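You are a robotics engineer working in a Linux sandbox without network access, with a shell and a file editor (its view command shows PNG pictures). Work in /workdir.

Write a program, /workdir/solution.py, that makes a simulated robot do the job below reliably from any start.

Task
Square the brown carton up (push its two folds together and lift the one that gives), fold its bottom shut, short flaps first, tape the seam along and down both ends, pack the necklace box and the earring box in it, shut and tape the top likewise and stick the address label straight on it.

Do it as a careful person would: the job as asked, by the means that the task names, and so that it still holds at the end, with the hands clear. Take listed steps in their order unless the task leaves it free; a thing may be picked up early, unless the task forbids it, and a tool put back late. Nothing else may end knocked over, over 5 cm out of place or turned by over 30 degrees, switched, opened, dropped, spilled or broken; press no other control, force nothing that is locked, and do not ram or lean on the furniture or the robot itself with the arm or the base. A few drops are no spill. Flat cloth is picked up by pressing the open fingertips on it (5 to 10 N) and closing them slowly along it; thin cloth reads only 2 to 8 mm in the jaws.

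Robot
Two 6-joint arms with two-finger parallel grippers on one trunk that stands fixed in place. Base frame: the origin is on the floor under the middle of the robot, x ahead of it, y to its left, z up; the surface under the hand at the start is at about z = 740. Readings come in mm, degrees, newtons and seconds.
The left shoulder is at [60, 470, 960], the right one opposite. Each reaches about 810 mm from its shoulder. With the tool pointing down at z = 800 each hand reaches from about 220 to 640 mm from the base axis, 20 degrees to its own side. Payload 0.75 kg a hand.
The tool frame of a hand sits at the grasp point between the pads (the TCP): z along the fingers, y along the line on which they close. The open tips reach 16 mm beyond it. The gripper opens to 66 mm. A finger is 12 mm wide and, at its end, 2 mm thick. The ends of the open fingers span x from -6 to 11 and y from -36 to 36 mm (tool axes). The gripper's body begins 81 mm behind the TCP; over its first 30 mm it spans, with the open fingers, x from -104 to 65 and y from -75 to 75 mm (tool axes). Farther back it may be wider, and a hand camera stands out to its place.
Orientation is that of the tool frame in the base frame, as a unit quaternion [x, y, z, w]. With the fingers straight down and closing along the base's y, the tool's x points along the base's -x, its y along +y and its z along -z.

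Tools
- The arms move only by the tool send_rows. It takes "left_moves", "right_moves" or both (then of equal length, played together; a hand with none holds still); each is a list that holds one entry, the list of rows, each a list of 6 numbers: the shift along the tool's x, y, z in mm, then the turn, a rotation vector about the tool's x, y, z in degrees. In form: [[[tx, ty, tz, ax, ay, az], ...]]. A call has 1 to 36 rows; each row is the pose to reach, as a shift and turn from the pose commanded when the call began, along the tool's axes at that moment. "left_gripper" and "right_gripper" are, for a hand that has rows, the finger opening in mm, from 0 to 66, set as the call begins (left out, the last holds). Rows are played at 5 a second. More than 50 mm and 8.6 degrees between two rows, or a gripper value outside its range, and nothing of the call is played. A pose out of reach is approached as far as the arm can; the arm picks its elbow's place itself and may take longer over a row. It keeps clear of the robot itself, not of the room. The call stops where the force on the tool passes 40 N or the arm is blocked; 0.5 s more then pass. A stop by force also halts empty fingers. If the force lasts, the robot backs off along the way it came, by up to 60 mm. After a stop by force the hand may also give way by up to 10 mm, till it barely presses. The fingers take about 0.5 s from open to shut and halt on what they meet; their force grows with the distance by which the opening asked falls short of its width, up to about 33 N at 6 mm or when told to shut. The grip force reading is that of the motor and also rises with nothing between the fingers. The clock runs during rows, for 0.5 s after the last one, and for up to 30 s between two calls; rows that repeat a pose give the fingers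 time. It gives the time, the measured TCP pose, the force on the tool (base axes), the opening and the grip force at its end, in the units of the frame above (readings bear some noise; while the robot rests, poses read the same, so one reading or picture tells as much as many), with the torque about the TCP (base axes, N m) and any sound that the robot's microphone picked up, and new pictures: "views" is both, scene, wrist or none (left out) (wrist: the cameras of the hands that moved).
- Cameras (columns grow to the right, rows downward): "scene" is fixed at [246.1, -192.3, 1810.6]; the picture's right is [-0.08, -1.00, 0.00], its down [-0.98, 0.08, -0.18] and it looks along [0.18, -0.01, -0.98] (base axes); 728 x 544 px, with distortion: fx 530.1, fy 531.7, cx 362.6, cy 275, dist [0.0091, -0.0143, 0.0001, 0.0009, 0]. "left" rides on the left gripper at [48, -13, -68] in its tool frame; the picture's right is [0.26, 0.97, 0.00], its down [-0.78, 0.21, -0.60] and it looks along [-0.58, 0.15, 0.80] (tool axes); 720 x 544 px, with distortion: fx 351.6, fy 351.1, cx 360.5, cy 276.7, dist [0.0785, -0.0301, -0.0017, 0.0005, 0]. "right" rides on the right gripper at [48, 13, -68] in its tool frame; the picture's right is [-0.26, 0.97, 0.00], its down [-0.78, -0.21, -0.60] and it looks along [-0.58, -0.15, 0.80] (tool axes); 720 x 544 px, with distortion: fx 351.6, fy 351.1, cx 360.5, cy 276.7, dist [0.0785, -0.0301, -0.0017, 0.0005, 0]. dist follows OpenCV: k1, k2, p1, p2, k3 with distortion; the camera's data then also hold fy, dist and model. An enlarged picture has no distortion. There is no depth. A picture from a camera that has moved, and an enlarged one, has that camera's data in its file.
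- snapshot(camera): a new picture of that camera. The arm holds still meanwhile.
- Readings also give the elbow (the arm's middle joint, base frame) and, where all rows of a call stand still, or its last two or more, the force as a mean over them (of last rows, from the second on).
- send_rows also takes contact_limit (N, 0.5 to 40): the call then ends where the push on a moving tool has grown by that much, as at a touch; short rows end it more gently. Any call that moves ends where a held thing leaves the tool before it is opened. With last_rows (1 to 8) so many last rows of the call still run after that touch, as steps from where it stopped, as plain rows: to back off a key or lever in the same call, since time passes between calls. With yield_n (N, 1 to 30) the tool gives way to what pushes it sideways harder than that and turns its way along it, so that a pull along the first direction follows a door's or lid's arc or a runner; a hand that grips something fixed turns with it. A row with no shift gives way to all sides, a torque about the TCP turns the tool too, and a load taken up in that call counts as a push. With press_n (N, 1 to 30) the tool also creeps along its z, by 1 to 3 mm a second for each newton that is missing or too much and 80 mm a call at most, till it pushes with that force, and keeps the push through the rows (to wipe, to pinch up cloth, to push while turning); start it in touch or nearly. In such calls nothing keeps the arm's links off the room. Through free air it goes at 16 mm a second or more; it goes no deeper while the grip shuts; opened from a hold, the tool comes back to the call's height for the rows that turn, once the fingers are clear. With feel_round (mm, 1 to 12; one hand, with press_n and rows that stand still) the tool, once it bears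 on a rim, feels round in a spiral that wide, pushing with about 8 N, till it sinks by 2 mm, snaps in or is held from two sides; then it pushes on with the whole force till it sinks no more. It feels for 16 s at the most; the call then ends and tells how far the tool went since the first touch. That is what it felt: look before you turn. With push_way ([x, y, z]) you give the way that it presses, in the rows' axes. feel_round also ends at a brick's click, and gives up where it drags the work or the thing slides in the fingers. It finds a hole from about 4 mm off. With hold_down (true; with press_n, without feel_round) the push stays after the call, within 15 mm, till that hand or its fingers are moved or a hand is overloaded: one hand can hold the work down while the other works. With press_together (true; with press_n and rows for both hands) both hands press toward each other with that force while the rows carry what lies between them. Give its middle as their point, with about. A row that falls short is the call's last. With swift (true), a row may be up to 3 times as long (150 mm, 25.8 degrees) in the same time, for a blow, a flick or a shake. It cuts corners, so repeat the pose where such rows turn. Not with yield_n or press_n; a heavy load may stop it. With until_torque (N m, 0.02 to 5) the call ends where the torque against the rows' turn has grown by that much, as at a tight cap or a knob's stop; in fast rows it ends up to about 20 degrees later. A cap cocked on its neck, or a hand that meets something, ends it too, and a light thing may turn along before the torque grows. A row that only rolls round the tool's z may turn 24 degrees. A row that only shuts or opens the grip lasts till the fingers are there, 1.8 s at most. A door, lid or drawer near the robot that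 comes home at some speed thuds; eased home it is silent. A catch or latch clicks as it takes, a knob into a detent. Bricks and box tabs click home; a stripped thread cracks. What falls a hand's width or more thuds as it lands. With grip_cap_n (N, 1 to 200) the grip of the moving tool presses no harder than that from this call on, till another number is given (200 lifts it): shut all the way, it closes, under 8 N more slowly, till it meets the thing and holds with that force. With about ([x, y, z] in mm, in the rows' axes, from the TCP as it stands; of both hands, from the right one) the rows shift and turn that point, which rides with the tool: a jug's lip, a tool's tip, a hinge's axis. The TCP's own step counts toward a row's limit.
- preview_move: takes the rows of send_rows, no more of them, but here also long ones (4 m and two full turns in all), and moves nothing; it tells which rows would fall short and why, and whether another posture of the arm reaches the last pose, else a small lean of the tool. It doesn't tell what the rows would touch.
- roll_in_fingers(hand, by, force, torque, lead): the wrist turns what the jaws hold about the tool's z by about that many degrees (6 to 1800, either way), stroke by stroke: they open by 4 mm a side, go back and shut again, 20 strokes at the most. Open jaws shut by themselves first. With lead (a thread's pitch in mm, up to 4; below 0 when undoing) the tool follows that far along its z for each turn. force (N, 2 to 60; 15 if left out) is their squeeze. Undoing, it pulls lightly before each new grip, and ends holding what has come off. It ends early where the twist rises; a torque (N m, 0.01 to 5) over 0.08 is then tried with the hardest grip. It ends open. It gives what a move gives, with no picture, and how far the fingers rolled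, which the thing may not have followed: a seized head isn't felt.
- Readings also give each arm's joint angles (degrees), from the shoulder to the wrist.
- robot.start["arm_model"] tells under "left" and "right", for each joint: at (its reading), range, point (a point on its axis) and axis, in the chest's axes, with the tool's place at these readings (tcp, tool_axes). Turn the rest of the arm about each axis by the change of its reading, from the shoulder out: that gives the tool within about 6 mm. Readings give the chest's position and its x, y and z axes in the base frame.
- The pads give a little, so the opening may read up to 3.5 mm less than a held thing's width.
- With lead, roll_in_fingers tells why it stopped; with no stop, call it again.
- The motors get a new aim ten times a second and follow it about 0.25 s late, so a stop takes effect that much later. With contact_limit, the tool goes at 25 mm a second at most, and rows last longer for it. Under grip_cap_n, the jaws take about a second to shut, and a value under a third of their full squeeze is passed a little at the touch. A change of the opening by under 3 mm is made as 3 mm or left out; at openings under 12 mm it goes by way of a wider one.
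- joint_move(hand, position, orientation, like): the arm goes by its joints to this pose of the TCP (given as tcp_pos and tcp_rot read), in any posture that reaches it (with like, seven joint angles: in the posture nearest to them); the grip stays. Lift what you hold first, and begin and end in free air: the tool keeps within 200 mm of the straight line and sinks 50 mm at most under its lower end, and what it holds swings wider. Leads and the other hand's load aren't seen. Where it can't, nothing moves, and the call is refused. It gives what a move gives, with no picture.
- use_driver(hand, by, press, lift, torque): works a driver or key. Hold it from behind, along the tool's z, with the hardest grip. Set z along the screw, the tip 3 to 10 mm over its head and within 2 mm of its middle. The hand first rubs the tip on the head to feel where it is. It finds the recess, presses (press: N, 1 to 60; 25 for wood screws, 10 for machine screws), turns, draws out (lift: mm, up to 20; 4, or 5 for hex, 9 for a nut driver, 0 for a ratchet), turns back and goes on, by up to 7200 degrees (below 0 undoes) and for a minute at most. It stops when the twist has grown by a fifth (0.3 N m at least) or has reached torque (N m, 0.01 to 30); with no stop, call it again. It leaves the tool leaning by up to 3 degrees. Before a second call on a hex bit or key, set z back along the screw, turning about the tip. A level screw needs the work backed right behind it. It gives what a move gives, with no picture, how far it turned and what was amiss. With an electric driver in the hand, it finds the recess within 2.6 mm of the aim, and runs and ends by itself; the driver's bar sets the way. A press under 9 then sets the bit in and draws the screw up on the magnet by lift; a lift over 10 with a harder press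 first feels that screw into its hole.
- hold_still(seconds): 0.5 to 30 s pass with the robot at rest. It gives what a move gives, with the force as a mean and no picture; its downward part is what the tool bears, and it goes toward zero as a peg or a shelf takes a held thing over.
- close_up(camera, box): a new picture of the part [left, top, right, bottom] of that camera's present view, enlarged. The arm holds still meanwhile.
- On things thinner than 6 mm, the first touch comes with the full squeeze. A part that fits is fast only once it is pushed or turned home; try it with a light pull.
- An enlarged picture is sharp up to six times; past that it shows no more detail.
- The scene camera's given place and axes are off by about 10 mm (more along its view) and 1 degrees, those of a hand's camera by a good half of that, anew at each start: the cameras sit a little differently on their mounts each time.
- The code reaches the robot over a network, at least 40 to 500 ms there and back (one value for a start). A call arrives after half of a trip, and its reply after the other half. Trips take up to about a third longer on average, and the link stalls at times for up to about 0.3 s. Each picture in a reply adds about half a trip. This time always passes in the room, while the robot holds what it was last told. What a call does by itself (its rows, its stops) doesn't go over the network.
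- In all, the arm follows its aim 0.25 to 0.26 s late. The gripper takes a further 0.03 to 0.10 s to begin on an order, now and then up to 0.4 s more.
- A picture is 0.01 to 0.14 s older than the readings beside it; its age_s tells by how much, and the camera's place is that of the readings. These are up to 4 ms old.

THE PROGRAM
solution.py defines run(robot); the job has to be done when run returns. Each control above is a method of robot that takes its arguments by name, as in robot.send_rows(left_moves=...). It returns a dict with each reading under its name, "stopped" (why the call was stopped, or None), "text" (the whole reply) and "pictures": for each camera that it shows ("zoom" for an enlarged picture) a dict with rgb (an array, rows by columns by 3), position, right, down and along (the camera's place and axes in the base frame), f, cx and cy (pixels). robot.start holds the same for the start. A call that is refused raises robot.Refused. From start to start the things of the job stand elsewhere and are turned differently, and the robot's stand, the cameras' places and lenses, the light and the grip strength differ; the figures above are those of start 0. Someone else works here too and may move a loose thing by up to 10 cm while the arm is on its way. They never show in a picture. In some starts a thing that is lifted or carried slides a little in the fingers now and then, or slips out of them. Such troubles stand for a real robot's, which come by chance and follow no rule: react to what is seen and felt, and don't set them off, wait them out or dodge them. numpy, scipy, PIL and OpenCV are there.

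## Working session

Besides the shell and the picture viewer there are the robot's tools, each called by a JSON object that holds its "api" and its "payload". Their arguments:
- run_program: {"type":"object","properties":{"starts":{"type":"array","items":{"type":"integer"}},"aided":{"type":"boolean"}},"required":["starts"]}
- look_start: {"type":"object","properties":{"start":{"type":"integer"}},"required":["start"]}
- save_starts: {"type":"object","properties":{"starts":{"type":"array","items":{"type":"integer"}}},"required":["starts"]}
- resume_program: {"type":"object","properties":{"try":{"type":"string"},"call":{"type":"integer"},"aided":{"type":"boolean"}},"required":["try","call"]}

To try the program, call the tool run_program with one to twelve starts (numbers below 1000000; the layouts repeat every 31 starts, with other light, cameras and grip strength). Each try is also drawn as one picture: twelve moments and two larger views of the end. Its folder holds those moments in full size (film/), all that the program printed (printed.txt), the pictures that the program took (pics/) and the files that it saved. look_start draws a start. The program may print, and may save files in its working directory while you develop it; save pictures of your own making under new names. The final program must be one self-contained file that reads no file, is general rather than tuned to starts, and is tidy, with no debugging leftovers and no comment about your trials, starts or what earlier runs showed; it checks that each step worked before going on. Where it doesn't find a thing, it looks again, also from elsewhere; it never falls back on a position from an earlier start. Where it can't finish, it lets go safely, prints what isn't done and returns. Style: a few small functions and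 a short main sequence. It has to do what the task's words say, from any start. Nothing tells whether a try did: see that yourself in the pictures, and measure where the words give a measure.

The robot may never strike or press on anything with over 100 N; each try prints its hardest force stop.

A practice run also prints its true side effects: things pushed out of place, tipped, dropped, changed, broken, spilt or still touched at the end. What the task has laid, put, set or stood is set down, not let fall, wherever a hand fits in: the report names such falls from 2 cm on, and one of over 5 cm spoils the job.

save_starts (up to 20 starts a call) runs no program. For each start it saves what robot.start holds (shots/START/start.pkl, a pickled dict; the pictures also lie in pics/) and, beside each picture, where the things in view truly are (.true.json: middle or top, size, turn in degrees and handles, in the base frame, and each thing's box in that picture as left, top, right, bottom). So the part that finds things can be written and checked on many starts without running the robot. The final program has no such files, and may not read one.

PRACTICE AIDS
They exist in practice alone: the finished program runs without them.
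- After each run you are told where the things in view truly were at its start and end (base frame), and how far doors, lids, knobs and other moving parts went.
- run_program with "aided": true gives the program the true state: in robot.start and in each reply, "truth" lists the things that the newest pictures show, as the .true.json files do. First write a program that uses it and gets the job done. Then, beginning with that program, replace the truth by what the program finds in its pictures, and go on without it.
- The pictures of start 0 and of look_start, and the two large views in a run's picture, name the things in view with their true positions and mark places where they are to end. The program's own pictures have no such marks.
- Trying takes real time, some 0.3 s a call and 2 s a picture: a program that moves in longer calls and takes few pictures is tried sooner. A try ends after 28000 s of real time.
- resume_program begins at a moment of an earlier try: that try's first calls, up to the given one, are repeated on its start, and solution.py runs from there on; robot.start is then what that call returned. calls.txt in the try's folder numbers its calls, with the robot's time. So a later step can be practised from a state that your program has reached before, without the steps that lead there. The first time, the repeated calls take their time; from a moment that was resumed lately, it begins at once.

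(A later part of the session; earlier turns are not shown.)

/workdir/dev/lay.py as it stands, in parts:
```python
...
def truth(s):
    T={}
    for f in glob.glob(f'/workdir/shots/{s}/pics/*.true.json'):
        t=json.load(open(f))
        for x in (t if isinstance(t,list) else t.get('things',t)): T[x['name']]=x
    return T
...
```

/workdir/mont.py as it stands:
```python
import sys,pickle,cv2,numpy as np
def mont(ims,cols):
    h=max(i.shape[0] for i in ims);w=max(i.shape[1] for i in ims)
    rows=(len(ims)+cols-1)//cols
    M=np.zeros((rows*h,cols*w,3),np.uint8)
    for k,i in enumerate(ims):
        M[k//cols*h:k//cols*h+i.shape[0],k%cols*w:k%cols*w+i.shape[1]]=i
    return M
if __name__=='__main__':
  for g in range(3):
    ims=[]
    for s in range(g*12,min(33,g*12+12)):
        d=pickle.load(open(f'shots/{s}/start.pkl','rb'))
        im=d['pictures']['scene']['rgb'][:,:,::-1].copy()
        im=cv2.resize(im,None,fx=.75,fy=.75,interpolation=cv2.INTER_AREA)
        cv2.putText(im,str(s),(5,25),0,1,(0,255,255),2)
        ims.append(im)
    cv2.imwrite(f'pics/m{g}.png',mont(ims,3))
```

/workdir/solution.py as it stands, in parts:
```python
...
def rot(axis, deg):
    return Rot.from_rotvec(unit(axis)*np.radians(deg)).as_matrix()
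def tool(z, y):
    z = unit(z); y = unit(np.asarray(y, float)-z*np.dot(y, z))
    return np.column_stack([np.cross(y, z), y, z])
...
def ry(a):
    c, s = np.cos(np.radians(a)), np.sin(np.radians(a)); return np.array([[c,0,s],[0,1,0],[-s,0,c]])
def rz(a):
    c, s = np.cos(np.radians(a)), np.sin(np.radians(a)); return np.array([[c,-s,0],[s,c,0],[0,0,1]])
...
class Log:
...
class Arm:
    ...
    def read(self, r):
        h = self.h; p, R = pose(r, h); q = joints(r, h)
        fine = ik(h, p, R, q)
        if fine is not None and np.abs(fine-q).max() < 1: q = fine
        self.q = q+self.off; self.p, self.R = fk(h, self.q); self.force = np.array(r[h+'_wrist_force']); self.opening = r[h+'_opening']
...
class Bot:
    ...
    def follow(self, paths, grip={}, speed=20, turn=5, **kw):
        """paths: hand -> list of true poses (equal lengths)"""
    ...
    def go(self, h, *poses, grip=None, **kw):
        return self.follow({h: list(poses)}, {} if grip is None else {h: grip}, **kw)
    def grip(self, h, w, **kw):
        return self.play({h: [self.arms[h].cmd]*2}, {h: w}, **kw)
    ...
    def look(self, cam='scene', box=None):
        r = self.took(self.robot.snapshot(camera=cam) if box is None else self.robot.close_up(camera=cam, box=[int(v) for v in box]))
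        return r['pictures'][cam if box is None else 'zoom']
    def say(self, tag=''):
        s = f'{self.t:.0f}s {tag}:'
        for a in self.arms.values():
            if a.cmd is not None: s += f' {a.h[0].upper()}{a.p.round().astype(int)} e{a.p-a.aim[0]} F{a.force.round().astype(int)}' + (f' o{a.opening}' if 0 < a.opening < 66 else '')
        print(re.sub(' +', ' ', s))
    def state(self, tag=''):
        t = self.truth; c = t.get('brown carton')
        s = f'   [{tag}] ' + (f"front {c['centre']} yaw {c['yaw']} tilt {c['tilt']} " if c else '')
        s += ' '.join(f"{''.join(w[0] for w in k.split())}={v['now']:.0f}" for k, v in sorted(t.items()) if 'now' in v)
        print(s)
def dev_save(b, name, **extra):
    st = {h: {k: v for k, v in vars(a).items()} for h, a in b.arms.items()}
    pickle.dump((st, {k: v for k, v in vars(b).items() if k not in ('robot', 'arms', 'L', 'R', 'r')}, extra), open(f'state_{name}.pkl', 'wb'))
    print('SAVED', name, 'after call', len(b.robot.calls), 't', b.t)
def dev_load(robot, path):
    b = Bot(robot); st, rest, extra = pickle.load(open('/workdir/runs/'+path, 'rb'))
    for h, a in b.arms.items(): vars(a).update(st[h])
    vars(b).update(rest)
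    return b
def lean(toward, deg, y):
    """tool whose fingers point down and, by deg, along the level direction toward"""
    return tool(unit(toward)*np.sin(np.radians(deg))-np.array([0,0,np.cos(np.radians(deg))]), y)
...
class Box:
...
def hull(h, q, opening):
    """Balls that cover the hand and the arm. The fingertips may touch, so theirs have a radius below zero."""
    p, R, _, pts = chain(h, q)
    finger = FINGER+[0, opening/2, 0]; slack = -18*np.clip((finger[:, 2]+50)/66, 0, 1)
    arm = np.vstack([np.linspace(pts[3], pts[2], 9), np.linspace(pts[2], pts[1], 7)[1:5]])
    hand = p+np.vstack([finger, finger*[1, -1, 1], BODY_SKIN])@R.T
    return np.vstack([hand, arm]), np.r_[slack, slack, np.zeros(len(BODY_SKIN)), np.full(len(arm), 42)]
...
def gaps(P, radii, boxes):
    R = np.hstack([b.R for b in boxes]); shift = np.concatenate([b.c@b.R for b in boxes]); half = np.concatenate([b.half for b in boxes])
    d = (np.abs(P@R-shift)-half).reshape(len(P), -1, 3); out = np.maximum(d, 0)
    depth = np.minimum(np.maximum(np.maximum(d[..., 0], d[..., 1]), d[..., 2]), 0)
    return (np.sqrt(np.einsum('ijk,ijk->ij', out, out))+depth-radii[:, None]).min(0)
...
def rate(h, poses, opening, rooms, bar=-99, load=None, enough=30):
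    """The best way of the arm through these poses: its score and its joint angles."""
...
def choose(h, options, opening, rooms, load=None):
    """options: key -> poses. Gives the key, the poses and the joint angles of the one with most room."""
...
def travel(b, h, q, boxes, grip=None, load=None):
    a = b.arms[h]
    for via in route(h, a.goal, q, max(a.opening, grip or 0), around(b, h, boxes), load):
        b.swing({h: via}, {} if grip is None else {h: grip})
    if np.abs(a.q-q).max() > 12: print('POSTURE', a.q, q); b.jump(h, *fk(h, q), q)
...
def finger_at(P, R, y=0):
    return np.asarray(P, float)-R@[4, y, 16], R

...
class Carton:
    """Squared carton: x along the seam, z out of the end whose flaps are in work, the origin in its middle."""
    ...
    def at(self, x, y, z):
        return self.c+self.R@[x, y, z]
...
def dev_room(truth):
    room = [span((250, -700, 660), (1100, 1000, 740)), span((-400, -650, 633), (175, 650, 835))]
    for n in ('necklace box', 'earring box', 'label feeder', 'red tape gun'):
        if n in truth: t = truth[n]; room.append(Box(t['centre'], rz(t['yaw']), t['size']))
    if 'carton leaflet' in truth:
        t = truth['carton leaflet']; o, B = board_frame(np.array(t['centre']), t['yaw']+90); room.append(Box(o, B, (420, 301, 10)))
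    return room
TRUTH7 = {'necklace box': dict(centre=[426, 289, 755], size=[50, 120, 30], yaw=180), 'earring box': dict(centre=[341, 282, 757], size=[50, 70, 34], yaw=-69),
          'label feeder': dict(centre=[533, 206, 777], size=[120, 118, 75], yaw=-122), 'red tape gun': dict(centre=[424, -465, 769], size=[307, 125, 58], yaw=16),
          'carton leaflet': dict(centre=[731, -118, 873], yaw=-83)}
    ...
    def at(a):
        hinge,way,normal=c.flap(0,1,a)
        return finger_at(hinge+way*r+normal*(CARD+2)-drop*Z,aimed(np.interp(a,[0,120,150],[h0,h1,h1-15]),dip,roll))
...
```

```bash
cd /workdir; cat dev/e8.py dev/e13.py dev/e7.py; cat runs/028_start7/printed.txt; ls runs/028_start7/pics runs/028_start7/film; ./show 028 : 3 0.6
```

```text
def run(robot):
    robot=Log(robot); b=dev_load(robot,'017_start7/state_ready.pkl')
    o=np.array([415,-60,740.]); C=rz(-89); ex,ey=C[:,0],C[:,1]
    P=lambda x,y,z:o+C@[x,y,z]
    RL=lean(ex,42,ex); RR=lean(-ex,27,-ex)
    tl=lambda x,z,y=0:(P(x,-30+y,z)-RL@[4,0,16],RL)
    tr=lambda x,z,y=0:(P(x,-30+y,z)-RR@[4,-33,16],RR)
    def arc(th,push): return tr(105+150*np.cos(np.radians(th))-push,3.5+150*np.sin(np.radians(th)))
    b.follow({'left':[tl(-114,0),tl(-109,0)],'right':[tr(268,8.5),tr(260,8.5)]},speed=5); b.settle('right',tol=.7)
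    b.follow({'left':[tl(-104,-1),tl(-94,-1,-7)],'right':[tr(253,8.5),tr(243,8.5,-4)]},speed=3); b.say()
    b.follow({'left':[tl(-94,-1,-7)]*3,'right':[arc(t,14) for t in (5,10,15)]},speed=4); b.say(); b.look(); b.state()
    b.follow({'left':[tl(-106+l,-1,-l*.6) for l in (10,8,6)],'right':[arc(t,p) for t,p in ((22,12),(30,9),(40,6))]},speed=8); b.say(); b.look(); b.state()
    b.go('right',*[arc(t,5) for t in (50,60)],speed=10); b.say(); b.look(); b.state()
    b.go('right',*[arc(t,3) for t in (70,80,89)],speed=10); b.say(); b.look(); b.state(); b.look('right')
    dev_save(b,'up')
    for t in (80,70,55):
        b.go('right',arc(t,-2),speed=10); b.say(t); b.look(); b.state()
    b.look('right'); b.look('left')
def tuck_options(c, side, angles, turn):
    opts = {}
    for h0, h1, dip, roll, drop, r in itertools.product((40, 60), (-10, 5, 20, 35), (15, 25, 35), (-90, -60, -30, 30, 60, 90), (0, 20, 35), (38, 52)):
        poses = []
        for a in angles:
            hinge, way, normal = c.flap(side, 1, a)
            poses.append(finger_at(hinge+way*r+normal*(CARD+2)-drop*Z, aimed(turn*np.interp(a, [0, angles[-1]], [h0, h1]), dip, roll)))
        opts[h0, h1, dip, roll, drop, r] = poses
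    return opts
def plan_tuck(b, h, c, side, room, base, top):
    angles = [-20, 0, 30, 60, 90, top]
    def st(a): u = list(base); u[side] = max(a, 0); return u
    rooms = [room+c.boxes(st(a)) for a in angles]
    if b: rooms = [around(b, h, r) for r in rooms]
    return choose(h, tuck_options(c, side, angles, -SIDE[h]), 0, rooms)
C7 = Carton((416, -62, 818.5), rz(-89)@np.column_stack([X, Z, -Y]))
def run(robot):
    robot=Log(robot); b=dev_load(robot,'019_start7/state_up.pkl')
    o=np.array([416,-61,740.]); C=rz(-89); ex,ey=C[:,0],C[:,1]
    P=lambda x,y,z:o+C@[x,y,z]
    RL=lean(ex,42,ex); RR=lean(-ex,27,-ex)
    tl=lambda x,z,y=0:(P(x,-30+y,z)-RL@[4,0,16],RL)
    tr=lambda x,z,y=0:(P(x,-30+y,z)-RR@[4,-33,16],RR)
    def arc(th,down): return tr(105+(150-down)*np.cos(np.radians(th)),3.5+(150-down)*np.sin(np.radians(th)))
    def rep(t): b.look(); b.state(t)
    room=dev_room(TRUTH7); c=C7
    b.go('right',arc(89,6)); b.go('left',tl(-130,10),tl(-160,70))
    top=c.at(-15,75+CARD,0)
    opts={(hd,dip,roll):[finger_at(top+z*Z,aimed(hd,dip,roll)) for z in (40,0)] for hd in (-90,-70,-50) for dip in (40,55,70) for roll in (0,90,-90)}
    _,poses,qs=choose('left',opts,0,around(b,'left',room+c.boxes()))
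    travel(b,'left',qs[0],room+c.boxes(),0); b.go('left',poses[1],speed=10); b.go('left',(poses[1][0]-9*Z,poses[1][1]),speed=4)
    p,R=arc(89,6); b.go('right',(p+30*Z,R),(p+[0,-60,60],R),speed=8); rep('held'); b.say()
    dev_save(b,'held')
    key,poses,qs=plan_tuck(b,'right',c,0,room,[0]*4,120)
    h0,h1,dip,roll,drop,r=key
    def at(a):
        hinge,way,normal=c.flap(0,1,a)
        return finger_at(hinge+way*r+normal*(CARD+2)-drop*Z,aimed(np.interp(a,[0,120,150],[h0,h1,h1-15]),dip,roll))
    travel(b,'right',qs[0],room+c.boxes(),0)
    for top,back in ((30,-10),(60,0),(90,20),(120,40),(145,50)):
        b.go('right',*[at(a) for a in np.linspace(back-10,top,6)],speed=10); rep(top); b.go('right',*[at(a) for a in np.linspace(top,back,6)],speed=10); rep('free')
    b.robot.hold_still(seconds=20); rep('later')
    b.look('right')
    dev_save(b,'lock')
def run(robot):
    robot=Log(robot); b=dev_load(robot,'017_start7/state_ready.pkl')
    o=np.array([415,-60,740.]); C=rz(-89); ex,ey=C[:,0],C[:,1]
    P=lambda x,y,z:o+C@[x,y,z]
    RL=lean(ex,42,ex); RR=lean(-ex,27,-ex)
    tl=lambda x,z,y=0:(P(x,-30+y,z)-RL@[4,0,16],RL)
    tr=lambda x,z,y=0:(P(x,-30+y,z)-RR@[4,-33,16],RR)
    b.follow({'left':[tl(-114,0),tl(-109,0)],'right':[tr(268,8.5),tr(260,8.5)]},speed=5); b.settle('right',tol=.7); b.say()
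    for l,r in ((2,2),(12,12)):
        ok=b.follow({'left':[tl(-106+l,-1,-l*.6)],'right':[tr(255-r,8.5,-r*.3)]},speed=3); b.say((l,r))
        if not ok: return
    for z in (4,8,14,22,35,50):
        ok=b.follow({'left':[tl(-106+12,-1,-7)],'right':[tr(255-14-(150-np.sqrt(150**2-z*z)),8.5+z,-4)]},speed=3); b.say(z); b.look(); b.state()
        if not ok: break
    b.look('left'); b.look('right')
   choose left [-50  55   0] score 17 [57. 33. 69. -6. 43. 10.] [57. 35. 73. -6. 37. 11.]
   [held] front [418.0, -62.0, 742.0] yaw -89.0 tilt 0 bbf=0 btf=0 bw=90 fbf=0 lbf=0 ltf=0 lw=90 rbf=-0 rtf=-0 rw=90
189s : L[411 -49 915] e[-1.2 -6.1 11.3] F[ 1 -2 10] R[ 390 -205 976] e[-1.6 1.4 -1.2] F[12 7 -1]
SAVED held after call 9 t 189.0
   choose right [ 60  35  25 -60  35  38] score 4 [ 33.  34. 147. -26. -66. -60.] [ 55.  35. 133.  22. -54. -65.]
   [30] front [418.0, -42.0, 742.0] yaw -92.0 tilt 0 bbf=0 btf=0 bw=98 fbf=0 ftf=0 lbf=0 ltf=0 lw=82 rbf=3 rtf=-0 rw=82
   [free] front [418.0, -40.0, 742.0] yaw -93.0 tilt 0 bbf=0 btf=0 bw=99 fbf=0 lbf=0 ltf=0 lw=81 rbf=1 rtf=-0 rw=81
   [60] front [440.0, 5.0, 742.0] yaw -103.0 tilt 0 bbf=0 btf=0 bw=130 fbf=0 ftf=0 lbf=0 ltf=0 lw=50 rbf=2 rtf=-0 rw=50
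   [free] front [440.0, 5.0, 742.0] yaw -103.0 tilt 0 bbf=0 btf=0 bw=137 fbf=0 ftf=0 lbf=0 ltf=0 lw=43 rbf=1 rtf=-0 rw=43
   [90] front [465.0, 34.0, 742.0] yaw -105.0 tilt 0 bbf=0 btf=0 bw=136 fbf=0 ftf=0 lbf=0 ltf=0 lw=44 rbf=1 rtf=-0 rw=44
   [free] front [465.0, 34.0, 742.0] yaw -105.0 tilt 0 bbf=0 btf=0 bw=137 fbf=0 ftf=0 lbf=0 ltf=0 lw=43 rbf=1 rtf=-0 rw=43
   [120] front [468.0, 37.0, 742.0] yaw -105.0 tilt 0 bbf=0 btf=0 bw=135 fbf=0 ftf=0 lbf=0 ltf=0 lw=45 rbf=1 rtf=-0 rw=45
   [free] front [468.0, 37.0, 742.0] yaw -105.0 tilt 0 bbf=0 btf=0 bw=137 fbf=0 ftf=0 lbf=0 ltf=0 lw=43 rbf=1 rtf=-0 rw=43
   [145] front [469.0, 36.0, 742.0] yaw -104.0 tilt 0 bbf=0 btf=0 bw=133 fbf=0 ftf=0 lbf=0 ltf=0 lw=47 rbf=1 rtf=-0 rw=47
   [free] front [468.0, 37.0, 742.0] yaw -105.0 tilt 0 bbf=0 btf=0 bw=137 fbf=0 ftf=0 lbf=0 ltf=0 lw=43 rbf=1 rtf=-0 rw=43
   [later] front [468.0, 37.0, 742.0] yaw -105.0 tilt 0 bbf=0 btf=0 bw=137 fbf=0 ftf=0 lbf=0 ltf=0 lw=43 rbf=1 rtf=-0 rw=43
SAVED lock after call 34 t 230.4
runs/028_start7/film:
00_168s.png
01_181s.png
02_200s.png
03_204s.png
04_209s.png
05_211s.png
06_217s.png
07_220s.png
08_227s.png
09_231s.png
10_252s.png
11_252s.png

runs/028_start7/pics:
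091_right.json
091_right.png
101_scene.json
101_scene.png
106_scene.json
106_scene.png
108_scene.json
108_scene.png
110_scene.json
110_scene.png
112_scene.json
112_scene.png
114_scene.json
114_scene.png
116_scene.json
116_scene.png
118_scene.json
118_scene.png
120_scene.json
120_scene.png
122_scene.json
122_scene.png
124_scene.json
124_scene.png
127_scene.json
127_scene.png
128_right.json
128_right.png
14 pictures
```

View /workdir/pics/a.png

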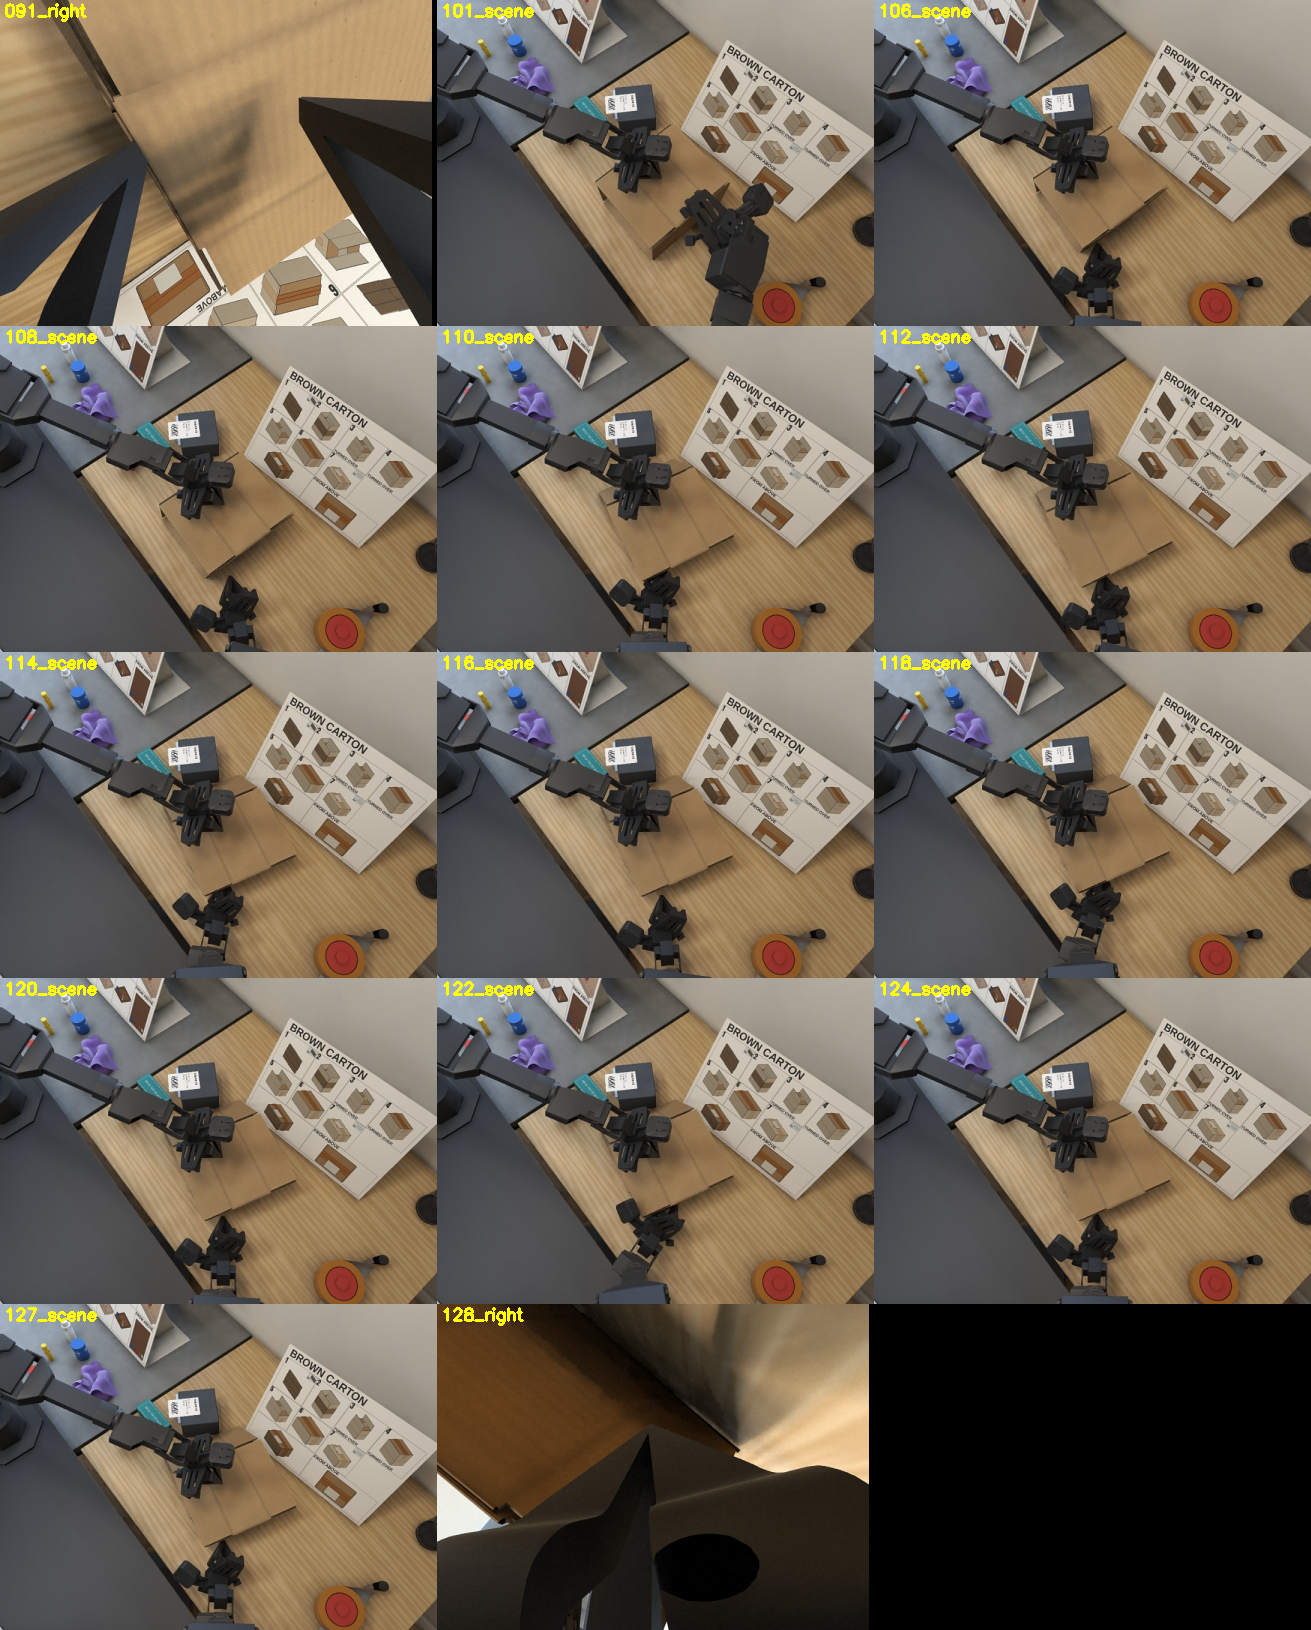

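View /workdir/start0/pics/000_scene.png

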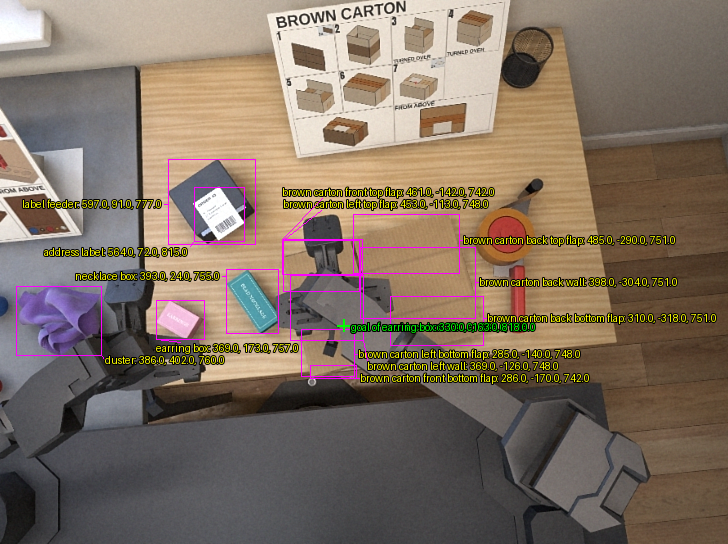

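```bash
cd /workdir
cat > dev/e14.py <<'E'
C7 = Carton((416, -62, 818.5), rz(-89)@np.column_stack([X, Z, -Y]))
def chuck(c, y, z, x, tilt, flip):
    """right hand, open, tips along the carton's y"""
    R = c.R@ry(-tilt)@tool(-X, Y*flip) if False else c.R@rot(Y, -tilt)@tool(-X, Y*flip)
    return finger_at(c.at(x, y, z), R)
def turned(c, pivot, deg, lift):
    Q = rot(c.R[:, 0], deg)
    return Carton(pivot+Q@(c.c-pivot)+lift*Z, Q@c.R)
def run(robot):
    robot=Log(robot); b=dev_load(robot,'019_start7/state_up.pkl')
    o=np.array([416,-61,740.]); C=rz(-89); ex,ey=C[:,0],C[:,1]
    P=lambda x,y,z:o+C@[x,y,z]
    RL=lean(ex,42,ex); RR=lean(-ex,27,-ex)
    tl=lambda x,z,y=0,l=42:finger_at(P(x,-30+y,z),lean(ex,l,ex))
    tr=lambda x,z,y=0:(P(x,-30+y,z)-RR@[4,-33,16],RR)
    def arc(th,down): return tr(105+(150-down)*np.cos(np.radians(th)),3.5+(150-down)*np.sin(np.radians(th)))
    def rep(t): b.look(); b.state(t)
    room=dev_room(TRUTH7); c=C7
    b.go('left',tl(-108,1,0,55))
    b.go('right',*[arc(t,3) for t in (100,110,116)],speed=12); rep('over')
    b.go('right',*[arc(t,1) for t in (100,85,70,55,45,35)],speed=15)
    p,R=arc(35,0); b.go('right',(p+ex*25+5*Z,R),(p+ex*45+60*Z,R)); rep('rest'); b.say()
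    pivot=c.at(0,21,0); stages=[turned(c,pivot,-d,l) for d,l in ((0,0),(0,25),(15,60),(30,75),(45,75),(60,70),(75,55),(90,35),(90,25.5))]
    opts={}
    for tilt,flip in itertools.product((15,25,35,45),(1,-1)):
        p,R=chuck(c,21,0,108.5,tilt,flip); Q=rot(ey,-12)
        opts[tilt,flip]=[finger_at(c.at(250,11,0),Q@R),finger_at(c.at(170,11,0),Q@R)]+[chuck(s,21,0,108.5,tilt,flip) for s in stages]
    key,poses,qs=choose('right',opts,66,room)
    travel(b,'right',qs[0],room+[Box(P(55,0,60),C,(330,260,120))],0)
    b.go('right',poses[1],poses[2],speed=12); b.grip('right',66); rep('square'); b.say()
    b.go('left',tl(-109,12,5,55),tl(-109,100,30,55),speed=12); rep('slid'); b.say()
    dev_save(b,'pinch')
    def both(ss,sq,**kw):
        b.follow({'right':[chuck(s,21,0,108.5-sq,*key) for s in ss],'left':[finger_at(s.at(-109.5+sq,21,0),lean(ex,55,ex)) for s in ss]},**kw)
    both(stages[:1],6,speed=3); rep('pinched'); b.say()
    both(stages[1:5],6,speed=12); rep('half'); b.say()
    both(stages[5:],6,speed=12); rep('down'); b.say()
    both(stages[-1:],0,speed=3); rep('loose'); b.say()
    print(stages[-1].c,stages[-1].R,key); print({k:v['centre'] for k,v in b.truth.items() if 'flap' in k or 'wall' in k})
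    dev_save(b,'stand')
    both(stages[-1:],-40,speed=6); rep('free'); b.say()
E
./mk e14; python3 - <<'E'
exec(open('/workdir/solution.py').read())
c=C7; room=dev_room(TRUTH7); ey=rz(-89)[:,1]
pivot=c.at(0,21,0); stages=[turned(c,pivot,-d,l) for d,l in ((0,0),(0,25),(15,60),(30,75),(45,75),(60,70),(75,55),(90,35),(90,25.5))]
print(stages[-1].c,stages[-1].R)
for tilt,flip in itertools.product((15,25,35,45),(1,-1)):
    p,R=chuck(c,21,0,108.5,tilt,flip); Q=rot(ey,-12)
    ps=[finger_at(c.at(250,11,0),Q@R),finger_at(c.at(170,11,0),Q@R)]+[chuck(s,21,0,108.5,tilt,flip) for s in stages]
    s,qs=rate('right',ps,66,[room]*len(ps)); print(tilt,flip,s,qs and (qs[0],qs[-1]), (ps[0][1][:,2]*100).round(),(ps[-1][1][:,2]*100).round(),(ps[-1][1][:,0]*100).round())
E
```

```text
[395.  -62.4 865. ] [[ 0.  1. -0.]
 [-1.  0. -0.]
 [ 0.  0.  1.]]
15 1 -31.416550308416223 (array([ -8.7,  37.7, 125.9,  92.1,  77.3, -76.4]), array([ 14. ,  34.3, 114.8,  93.2,  70.5,  32.1])) [ 24.  95. -20.] [ -2.  97. -26.] [-0. 26. 97.]
15 -1 -30.975213076995114 (array([ -8.6,  37.4, 127.5, -87.5, -77.3, -77.7]), array([ 14.3,  33.1, 114.8, -86.9, -70.3,  33.3])) [ 24.  95. -20.] [ -2.  97. -26.] [  0. -26. -97.]
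25 1 -32.58366981556759 (array([ -7.5,  36.4, 133.5, 104.9,  76.4, -85.2]), array([ 15.8,  28.9, 114.6,  85.8,  61.5,  40.8])) [ 41.  89. -19.] [ -2.  91. -42.] [-1. 42. 91.]
25 -1 -32.58709249801913 (array([ -7. ,  36.3, 135. , -74.3, -76.7, -86.7]), array([ 16.3,  27.9, 114.4, -94.5, -61.3,  42.2])) [ 41.  89. -19.] [ -2.  91. -42.] [  1. -42. -91.]
35 1 -34.3949703927783 (array([ -4.5,  36.4, 140.2, 119.5,  78.5, -94. ]), array([ 18.5,  24.6, 113.2,  75.4,  53.8,  52.5])) [ 56.  81. -17.] [ -1.  82. -57.] [-1. 57. 82.]
35 -1 -33.86253431275861 (array([ -3.6,  36.5, 141.5, -59.3, -79.2, -95.2]), array([  19.1,   23.9,  112.8, -105. ,  -53.7,   54.1])) [ 56.  81. -17.] [ -1.  82. -57.] [  1. -57. -82.]
45 1 -36.197965372697794 (array([   0.9,   37.6,  145.7,  135.8,   83.9, -100.8]), array([ 21.8,  21.7, 110.6,  61.8,  48.6,  67.2])) [ 69.  70. -15.] [ -1.  71. -71.] [-1. 71. 71.]
45 -1 -22.62628141631699 (array([   2.4,   38. ,  146.6,  -42.6,  -84.9, -101.7]), array([  22.6,   21.3,  109.9, -118.8,  -48.6,   68.9])) [ 69.  70. -15.] [ -1.  71. -71.] [  1. -71. -71.]
```

```bash
cd /workdir; sed -i 's/p,R=chuck(c,21,0,108.5,tilt,flip); Q=rot(ey,-12)/p,R=chuck(c,21,0,108.5,tilt,flip)/; s/finger_at(c.at(250,11,0),Q@R),finger_at(c.at(170,11,0),Q@R)/finger_at(c.at(250,11,0),rot(ey,-25)@R),finger_at(c.at(170,15,0),rot(ey,-18)@R)/' dev/e14.py; ./mk e14; python3 - <<'E'
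exec(open('/workdir/solution.py').read())
c=C7; room=dev_room(TRUTH7); ey=rz(-89)[:,1]
pivot=c.at(0,21,0); stages=[turned(c,pivot,-d,l) for d,l in ((0,0),(0,25),(15,60),(30,75),(45,75),(60,70),(75,55),(90,35),(90,25.5))]
for tilt,flip in itertools.product((15,25,35,45),(1,-1)):
    p,R=chuck(c,21,0,108.5,tilt,flip)
    ps=[finger_at(c.at(250,11,0),rot(ey,-25)@R),finger_at(c.at(170,15,0),rot(ey,-18)@R)]+[chuck(s,21,0,108.5,tilt,flip) for s in stages]
    s,qs=rate('right',ps,66,[room]*len(ps)); print(tilt,flip,round(s),qs and [(round(g.min()),int(g.argmin())) for g in [gaps(*hull('right',q,66),room) for q in qs[:5]]])
E
```

```text
15 1 -10 [(1, 5), (30, 5), (11, 5), (32, 5), (62, 5)]
15 -1 -11 [(0, 5), (34, 5), (14, 5), (34, 5), (81, 5)]
25 1 -14 [(-1, 5), (38, 5), (24, 0), (44, 5), (70, 5)]
25 -1 -15 [(-2, 5), (43, 5), (24, 0), (47, 5), (93, 0)]
35 1 -18 [(-2, 5), (44, 0), (24, 0), (49, 5), (80, 5)]
35 -1 -18 [(-1, 5), (42, 0), (24, 0), (47, 1), (98, 0)]
45 1 -27 [(0, 5), (39, 0), (24, 0), (49, 0), (92, 5)]
45 -1 -22 [(-2, 5), (38, 0), (24, 0), (39, 1), (100, 1)]
```

```bash
cd /workdir; sed -i 's/itertools.product((15,25,35,45),(1,-1))/((25,1),)/; s/c.at(250,11,0),rot(ey,-25)@R/c.at(240,14,0),rot(ey,-27)@R/' dev/e14.py; ./mk e14
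```

```text
(no output)
```

{"api": "resume_program", "payload": {"try": "019_start7", "call": 65, "aided": true}}

```text
start 7: the program ran to its end; ended at 203 s after 22 calls; force stops 0; side effects: none; picture: runs/029_start7/film.png
truly, at the start (base frame, mm): brown carton middle [415.0, -60.0, 742.0], turned -89.0 degrees; necklace box middle [366.0, 119.0, 755.0], turned -120.0 degrees; brown carton inside top [371.0, -61.0, 818.0], turned -89.0 degrees; earring box middle [341.0, 282.0, 757.0], turned -69.0 degrees; address label middle [501.0, 226.0, 815.0], turned -122.0 degrees; label feeder middle [533.0, 206.0, 777.0], turned -122.0 degrees; brown carton left bottom flap middle [330.0, -32.0, 748.0], turned to 0.0 degrees (shut 90.0, open 0.0); brown carton front bottom flap middle [327.0, -62.0, 742.0], turned to 0.0 degrees (shut 90.0, open 0.0); brown carton left wall middle [415.0, -30.0, 748.0], turned to 2.0 degrees (shut 90.0, open 0.0); brown carton back bottom flap middle [330.0, -212.0, 751.0], turned to 0.0 degrees (shut 90.0, open 0.0); brown carton back wall middle [419.0, -210.0, 751.0], turned to 178.0 degrees (shut 90.0, open 0.0); brown carton left top flap middle [500.0, -28.0, 748.0], turned to 0.0 degrees (shut 90.0, open 0.0); brown carton front top flap middle [504.0, -58.0, 742.0], turned to 0.0 degrees (shut 90.0, open 0.0); brown carton back top flap middle [508.0, -208.0, 751.0], turned to 0.0 degrees (shut 90.0, open 0.0); duster middle [336.0, 502.0, 760.0], its own corners [[322.0, 521.0, 741.0], [285.0, 430.0, 746.0], [390.0, 440.0, 741.0], [392.0, 612.0, 741.0]], 18% lying open
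truly, at the end (base frame, mm): brown carton middle [412.0, 26.0, 742.0], turned -86.0 degrees; necklace box middle [426.0, 289.0, 755.0], turned 180.0 degrees; earring box middle [341.0, 282.0, 757.0], turned -69.0 degrees; address label middle [501.0, 226.0, 815.0], turned -122.0 degrees; brown carton left wall middle [407.0, 91.0, 807.0], turned to 56.1 degrees (shut 90.0, open 0.0); brown carton left top flap middle [492.0, 95.0, 806.0], turned to 1.5 degrees (shut 90.0, open 0.0); brown carton left bottom flap middle [323.0, 85.0, 807.0], turned to -0.0 degrees (shut 90.0, open 0.0); brown carton right wall middle [421.0, -122.0, 805.0], turned to 56.1 degrees (shut 90.0, open 0.0); brown carton right bottom flap middle [336.0, -127.0, 805.0], turned to 0.0 degrees (shut 90.0, open 0.0); brown carton right top flap middle [506.0, -116.0, 805.0], turned to -0.0 degrees (shut 90.0, open 0.0); brown carton back wall middle [417.0, -57.0, 870.0], turned to 123.9 degrees (shut 90.0, open 0.0); brown carton front top flap middle [500.0, 32.0, 742.0], turned to 1.1 degrees (shut 90.0, open 0.0); brown carton back top flap middle [506.0, -51.0, 870.0], turned to 0.0 degrees (shut 90.0, open 0.0); brown carton front bottom flap middle [323.0, 20.0, 742.0], turned to 0.3 degrees (shut 90.0, open 0.0); brown carton back bottom flap middle [328.0, -63.0, 870.0], turned to 0.1 degrees (shut 90.0, open 0.0); label feeder middle [533.0, 206.0, 777.0], turned -122.0 degrees
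truly, parts that move: brown carton left bottom flap turns from 90 (shut) to 0 (open) degrees: 0 at the start, 0 to 0 on the way, -0 at the end; brown carton front bottom flap turns from 90 (shut) to 0 (open) degrees: 0 at the start, 0 to 0.3 on the way, 0.3 at the end; brown carton left wall turns from 90 (shut) to 0 (open) degrees: 2 at the start, 2 to 134.6 on the way, 56.1 at the end; brown carton back bottom flap turns from 90 (shut) to 0 (open) degrees: 0 at the start, 0 to 0.1 on the way, 0.1 at the end; brown carton back wall turns from 90 (shut) to 0 (open) degrees: 178 at the start, 45.4 to 178 on the way, 123.9 at the end; brown carton left top flap turns from 90 (shut) to 0 (open) degrees: 0 at the start, 0 to 1.6 on the way, 1.5 at the end; brown carton front top flap turns from 90 (shut) to 0 (open) degrees: 0 at the start, 0 to 1.2 on the way, 1.1 at the end; brown carton back top flap turns from 90 (shut) to 0 (open) degrees: 0 at the start, 0 to 0 on the way, 0 at the end
 tilt 9 bbf=0 btf=0 bw=45 fbf=0 lbf=0 ltf=0 lw=135 rbf=-0 rtf=-0 rw=135
   [rest] front [421.0, -57.0, 742.0] yaw -90.0 tilt 0 bbf=0 btf=0 bw=139 fbf=0 ftf=0 lbf=-0 ltf=-0 lw=41 rbf=-0 rtf=-0 rw=41
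178s : L[384 58 759] e[ 4.2 -1.9 8.7] F[-2 1 15] R[ 396 -311 918] e[ 1.1 1.1 -1. ] F[-1 0 -9]
   choose right [25  1] score -7 [ -2.  25. 137. 106.  59. -83.] [ 16.  29. 115.  86.  61.  41.]
   [square] front [423.0, -64.0, 742.0] yaw -88.0 tilt 0 bbf=0 btf=0 bw=84 fbf=0 ftf=0 lbf=-0 ltf=-0 lw=96 rbf=-0 rtf=-0 rw=96
186s : L[384 58 759] e[ 4.3 -1.9 8.9] F[-2 2 15] R[ 415 -188 837] e[-0.2 -1.5 -2.4] F[-6 -3 7]
   [slid] front [424.0, -58.0, 742.0] yaw -88.0 tilt 0 bbf=0 btf=0 bw=90 fbf=0 ftf=0 lbf=-0 ltf=-0 lw=90 rbf=-0 rtf=-0 rw=90
189s : L[412 64 847] e[ 2.6 3.4 -2.5] F[-3 4 -8] R[ 415 -188 837] e[ 0.3 -1.7 -2.4] F[-4 -2 6]
SAVED pinch after call 12 t 189.4
   [pinched] front [427.0, -58.0, 742.0] yaw -88.0 tilt 0 bbf=0 btf=0 bw=90 fbf=0 ftf=0 lbf=-0 ltf=-0 lw=90 rbf=-0 rtf=-0 rw=90
191s : L[416 63 845] e[ 5.6 8.9 -3.2] F[-11 17 4] R[ 419 -189 837] e[ 4.3 -8.1 -2.3] F[ -7 -12 7]
   [half] front [416.0, -8.0, 742.0] yaw -85.0 tilt 0 bbf=0 btf=0 bw=106 fbf=0 lbf=-0 ltf=0 lw=74 rbf=0 rtf=-0 rw=74
195s : L[410 55 924] e[-0.1 0.4 0. ] F[-2 1 -9] R[ 415 -182 915] e[-0.4 -1. -1.4] F[-2 0 -9]
   [down] front [412.0, 26.0, 742.0] yaw -86.0 tilt 0 bbf=0 btf=0 bw=122 fbf=0 lbf=-0 ltf=2 lw=58 rbf=0 rtf=-0 rw=58
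198s : L[411 50 883] e[ 0.6 -4.4 9.2] F[ 4 -3 9] R[ 420 -183 871] e[ 2.3 -2.6 3. ] F[-12 -9 11]
   [loose] front [412.0, 26.0, 742.0] yaw -86.0 tilt 0 bbf=0 btf=0 bw=123 fbf=0 ftf=1 lbf=-0 ltf=2 lw=57 rbf=0 rtf=-0 rw=57
200s : L[411 57 882] e[ 1.2 -3.2 7.5] F[10 -9 -4] R[ 419 -186 869] e[0.8 0.9 0.9] F[ 7 2 -3]
[395.  -62.4 865. ] [[ 0.  1. -0.]
 [-1.  0. -0.]
 [ 0.  0.  1.]] (25, 1)
{'left wall': [407.0, 92.0, 808.0], 'right wall': [421.0, -121.0, 806.0], 'back wall': [417.0, -56.0, 871.0], 'left top flap': [492.0, 96.0, 807.0], 'right bottom flap': [336.0, -127.0, 805.0], 'left bottom flap': [323.0, 86.0, 808.0], 'right top flap': [506.0, -115.0, 805.0], 'back top flap': [506.0, -50.0, 871.0], 'back bottom flap': [328.0, -61.0, 871.0], 'front top flap': [500.0, 32.0, 742.0], 'front bottom flap': [323.0, 20.0, 742.0]}
SAVED stand after call 20 t 200.2
   [free] front [412.0, 26.0, 742.0] yaw -86.0 tilt 0 bbf=0 btf=0 bw=124 fbf=0 ftf=1 lbf=-0 ltf=2 lw=56 rbf=0 rtf=-0 rw=56
203s : L[412 100 875] e[ 2.5 -0.8 0.8] F[12 -9 -6] R[ 420 -226 868] e[0.7 1.1 0.2] F[10 3 -8]
```

```bash
cd /workdir; ./show 029 2:8 3 0.6
```

```text
6 pictures
```

View /workdir/pics/a.png

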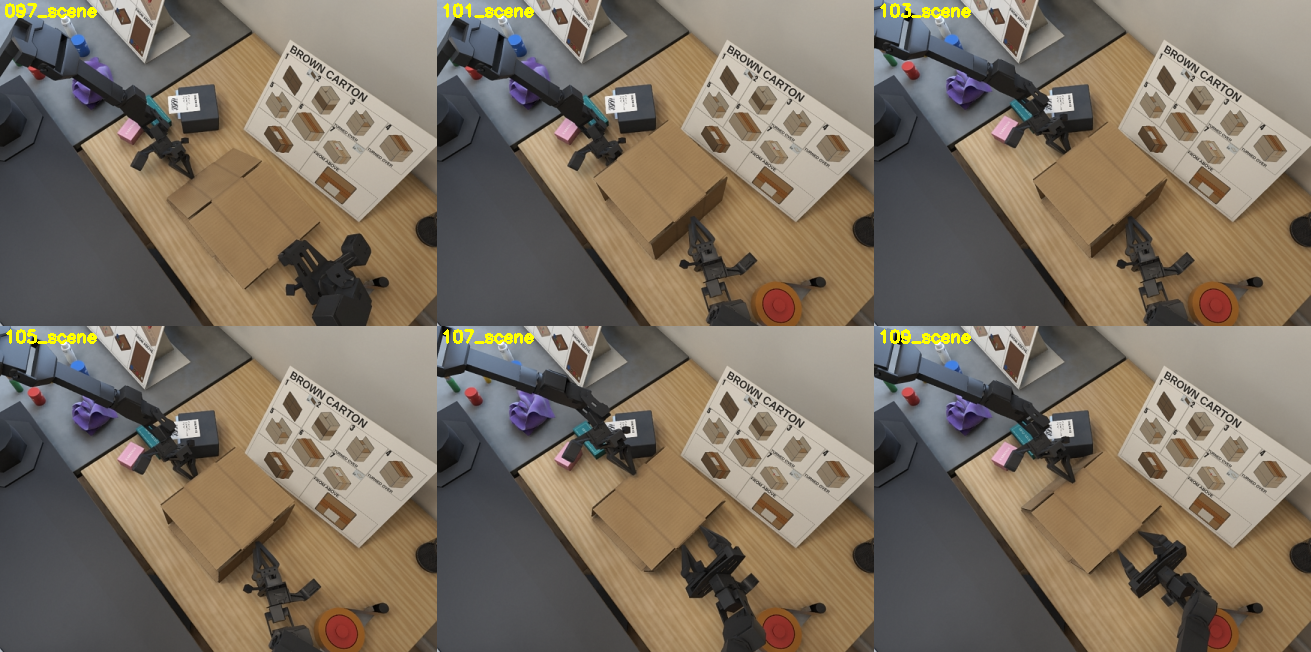

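```bash
cd /workdir; ls runs/029_start7/film; tail -15 runs/029_start7/calls.txt | cut -c1-150; python3 - <<'E'
import glob,cv2
from mont import mont
fs=sorted(glob.glob('runs/029_start7/film/*.png'))[6:10]
ims=[cv2.imread(f) for f in fs]; print(ims[0].shape)
cv2.imwrite('pics/a.png',mont(ims,2))
E
```

```text
00_168s.png
01_172s.png
02_178s.png
03_186s.png
04_190s.png
05_191s.png
06_191s.png
07_195s.png
08_199s.png
09_200s.png
10_203s.png
11_203s.png
73 184.7 s send_rows
74 186.2 s send_rows
75 186.5 s snapshot
76 189.4 s send_rows
77 189.6 s snapshot
78 191.2 s send_rows
79 191.4 s snapshot
80 194.9 s send_rows
81 195.2 s snapshot
82 198.5 s send_rows
83 198.7 s snapshot
84 200.2 s send_rows
85 200.4 s snapshot
86 202.8 s send_rows
87 203.0 s snapshot
(400, 640, 3)
```

View /workdir/pics/a.png

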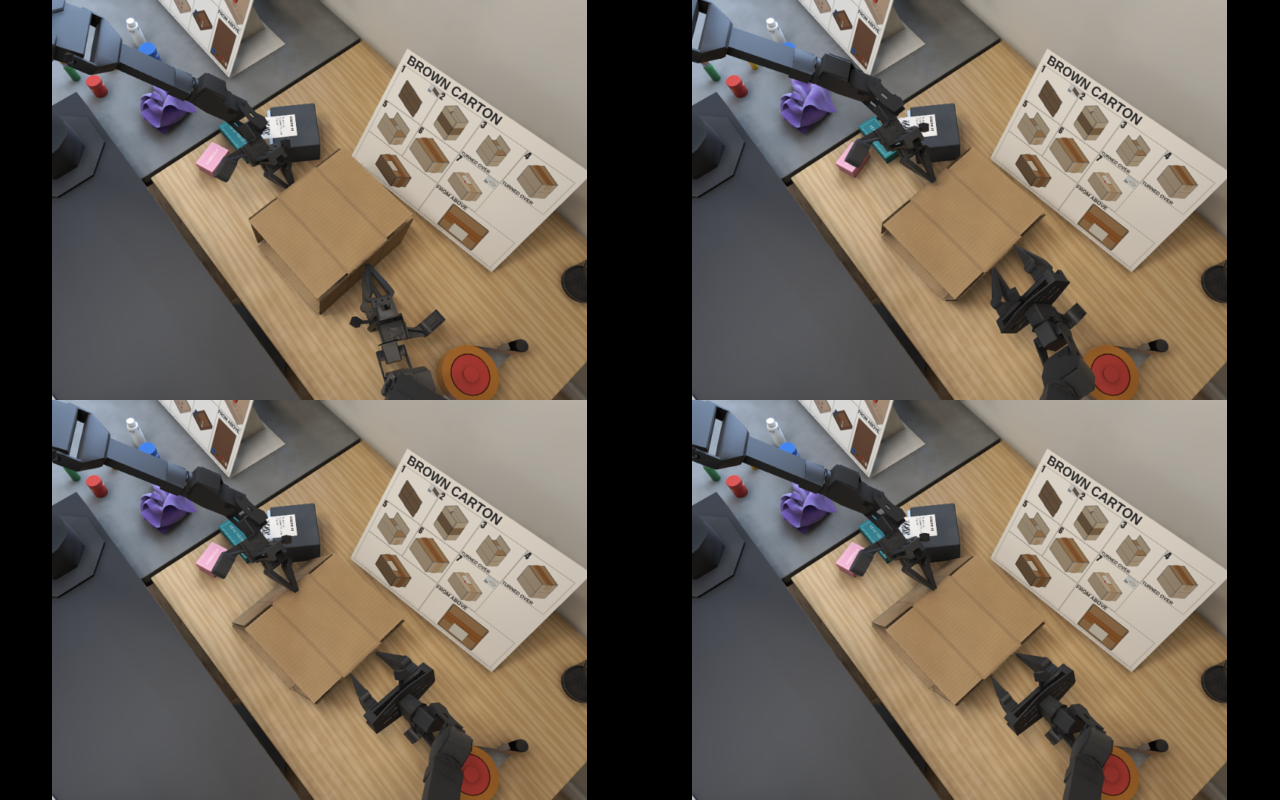

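```bash
cd /workdir; python3 - <<'E'
s=open('dev/e14.py').read()
head=s[:s.index('def run')].replace("c.R@ry(-tilt)@tool(-X, Y*flip) if False else ","")
open('dev/k1.py','w').write(head)
E
cat > dev/e15.py <<'E'
def run(robot):
    robot=Log(robot); b=dev_load(robot,'029_start7/state_pinch.pkl')
    C=rz(-89); ex,ey=C[:,0],C[:,1]; c=C7; key=(25,1)
    def rep(t): b.look(); b.state(t); b.say()
    pivot=c.at(0,21,0)
    def both(ss,sq,**kw):
        b.follow({'right':[chuck(s,21,0,108.5-sq,*key) for s in ss],'left':[finger_at(s.at(-109.5+sq,21,0),lean(ex,55,ex)) for s in ss]},**kw)
    both([c],6,speed=3); rep('pinched')
    for d,l in ((0,8),(0,20),(0,40),(8,55),(16,65),(30,75)):
        both([turned(c,pivot,-d,l)],6,speed=6); rep((d,l))
E
./mk k1 e15
```

```text
(no output)
```

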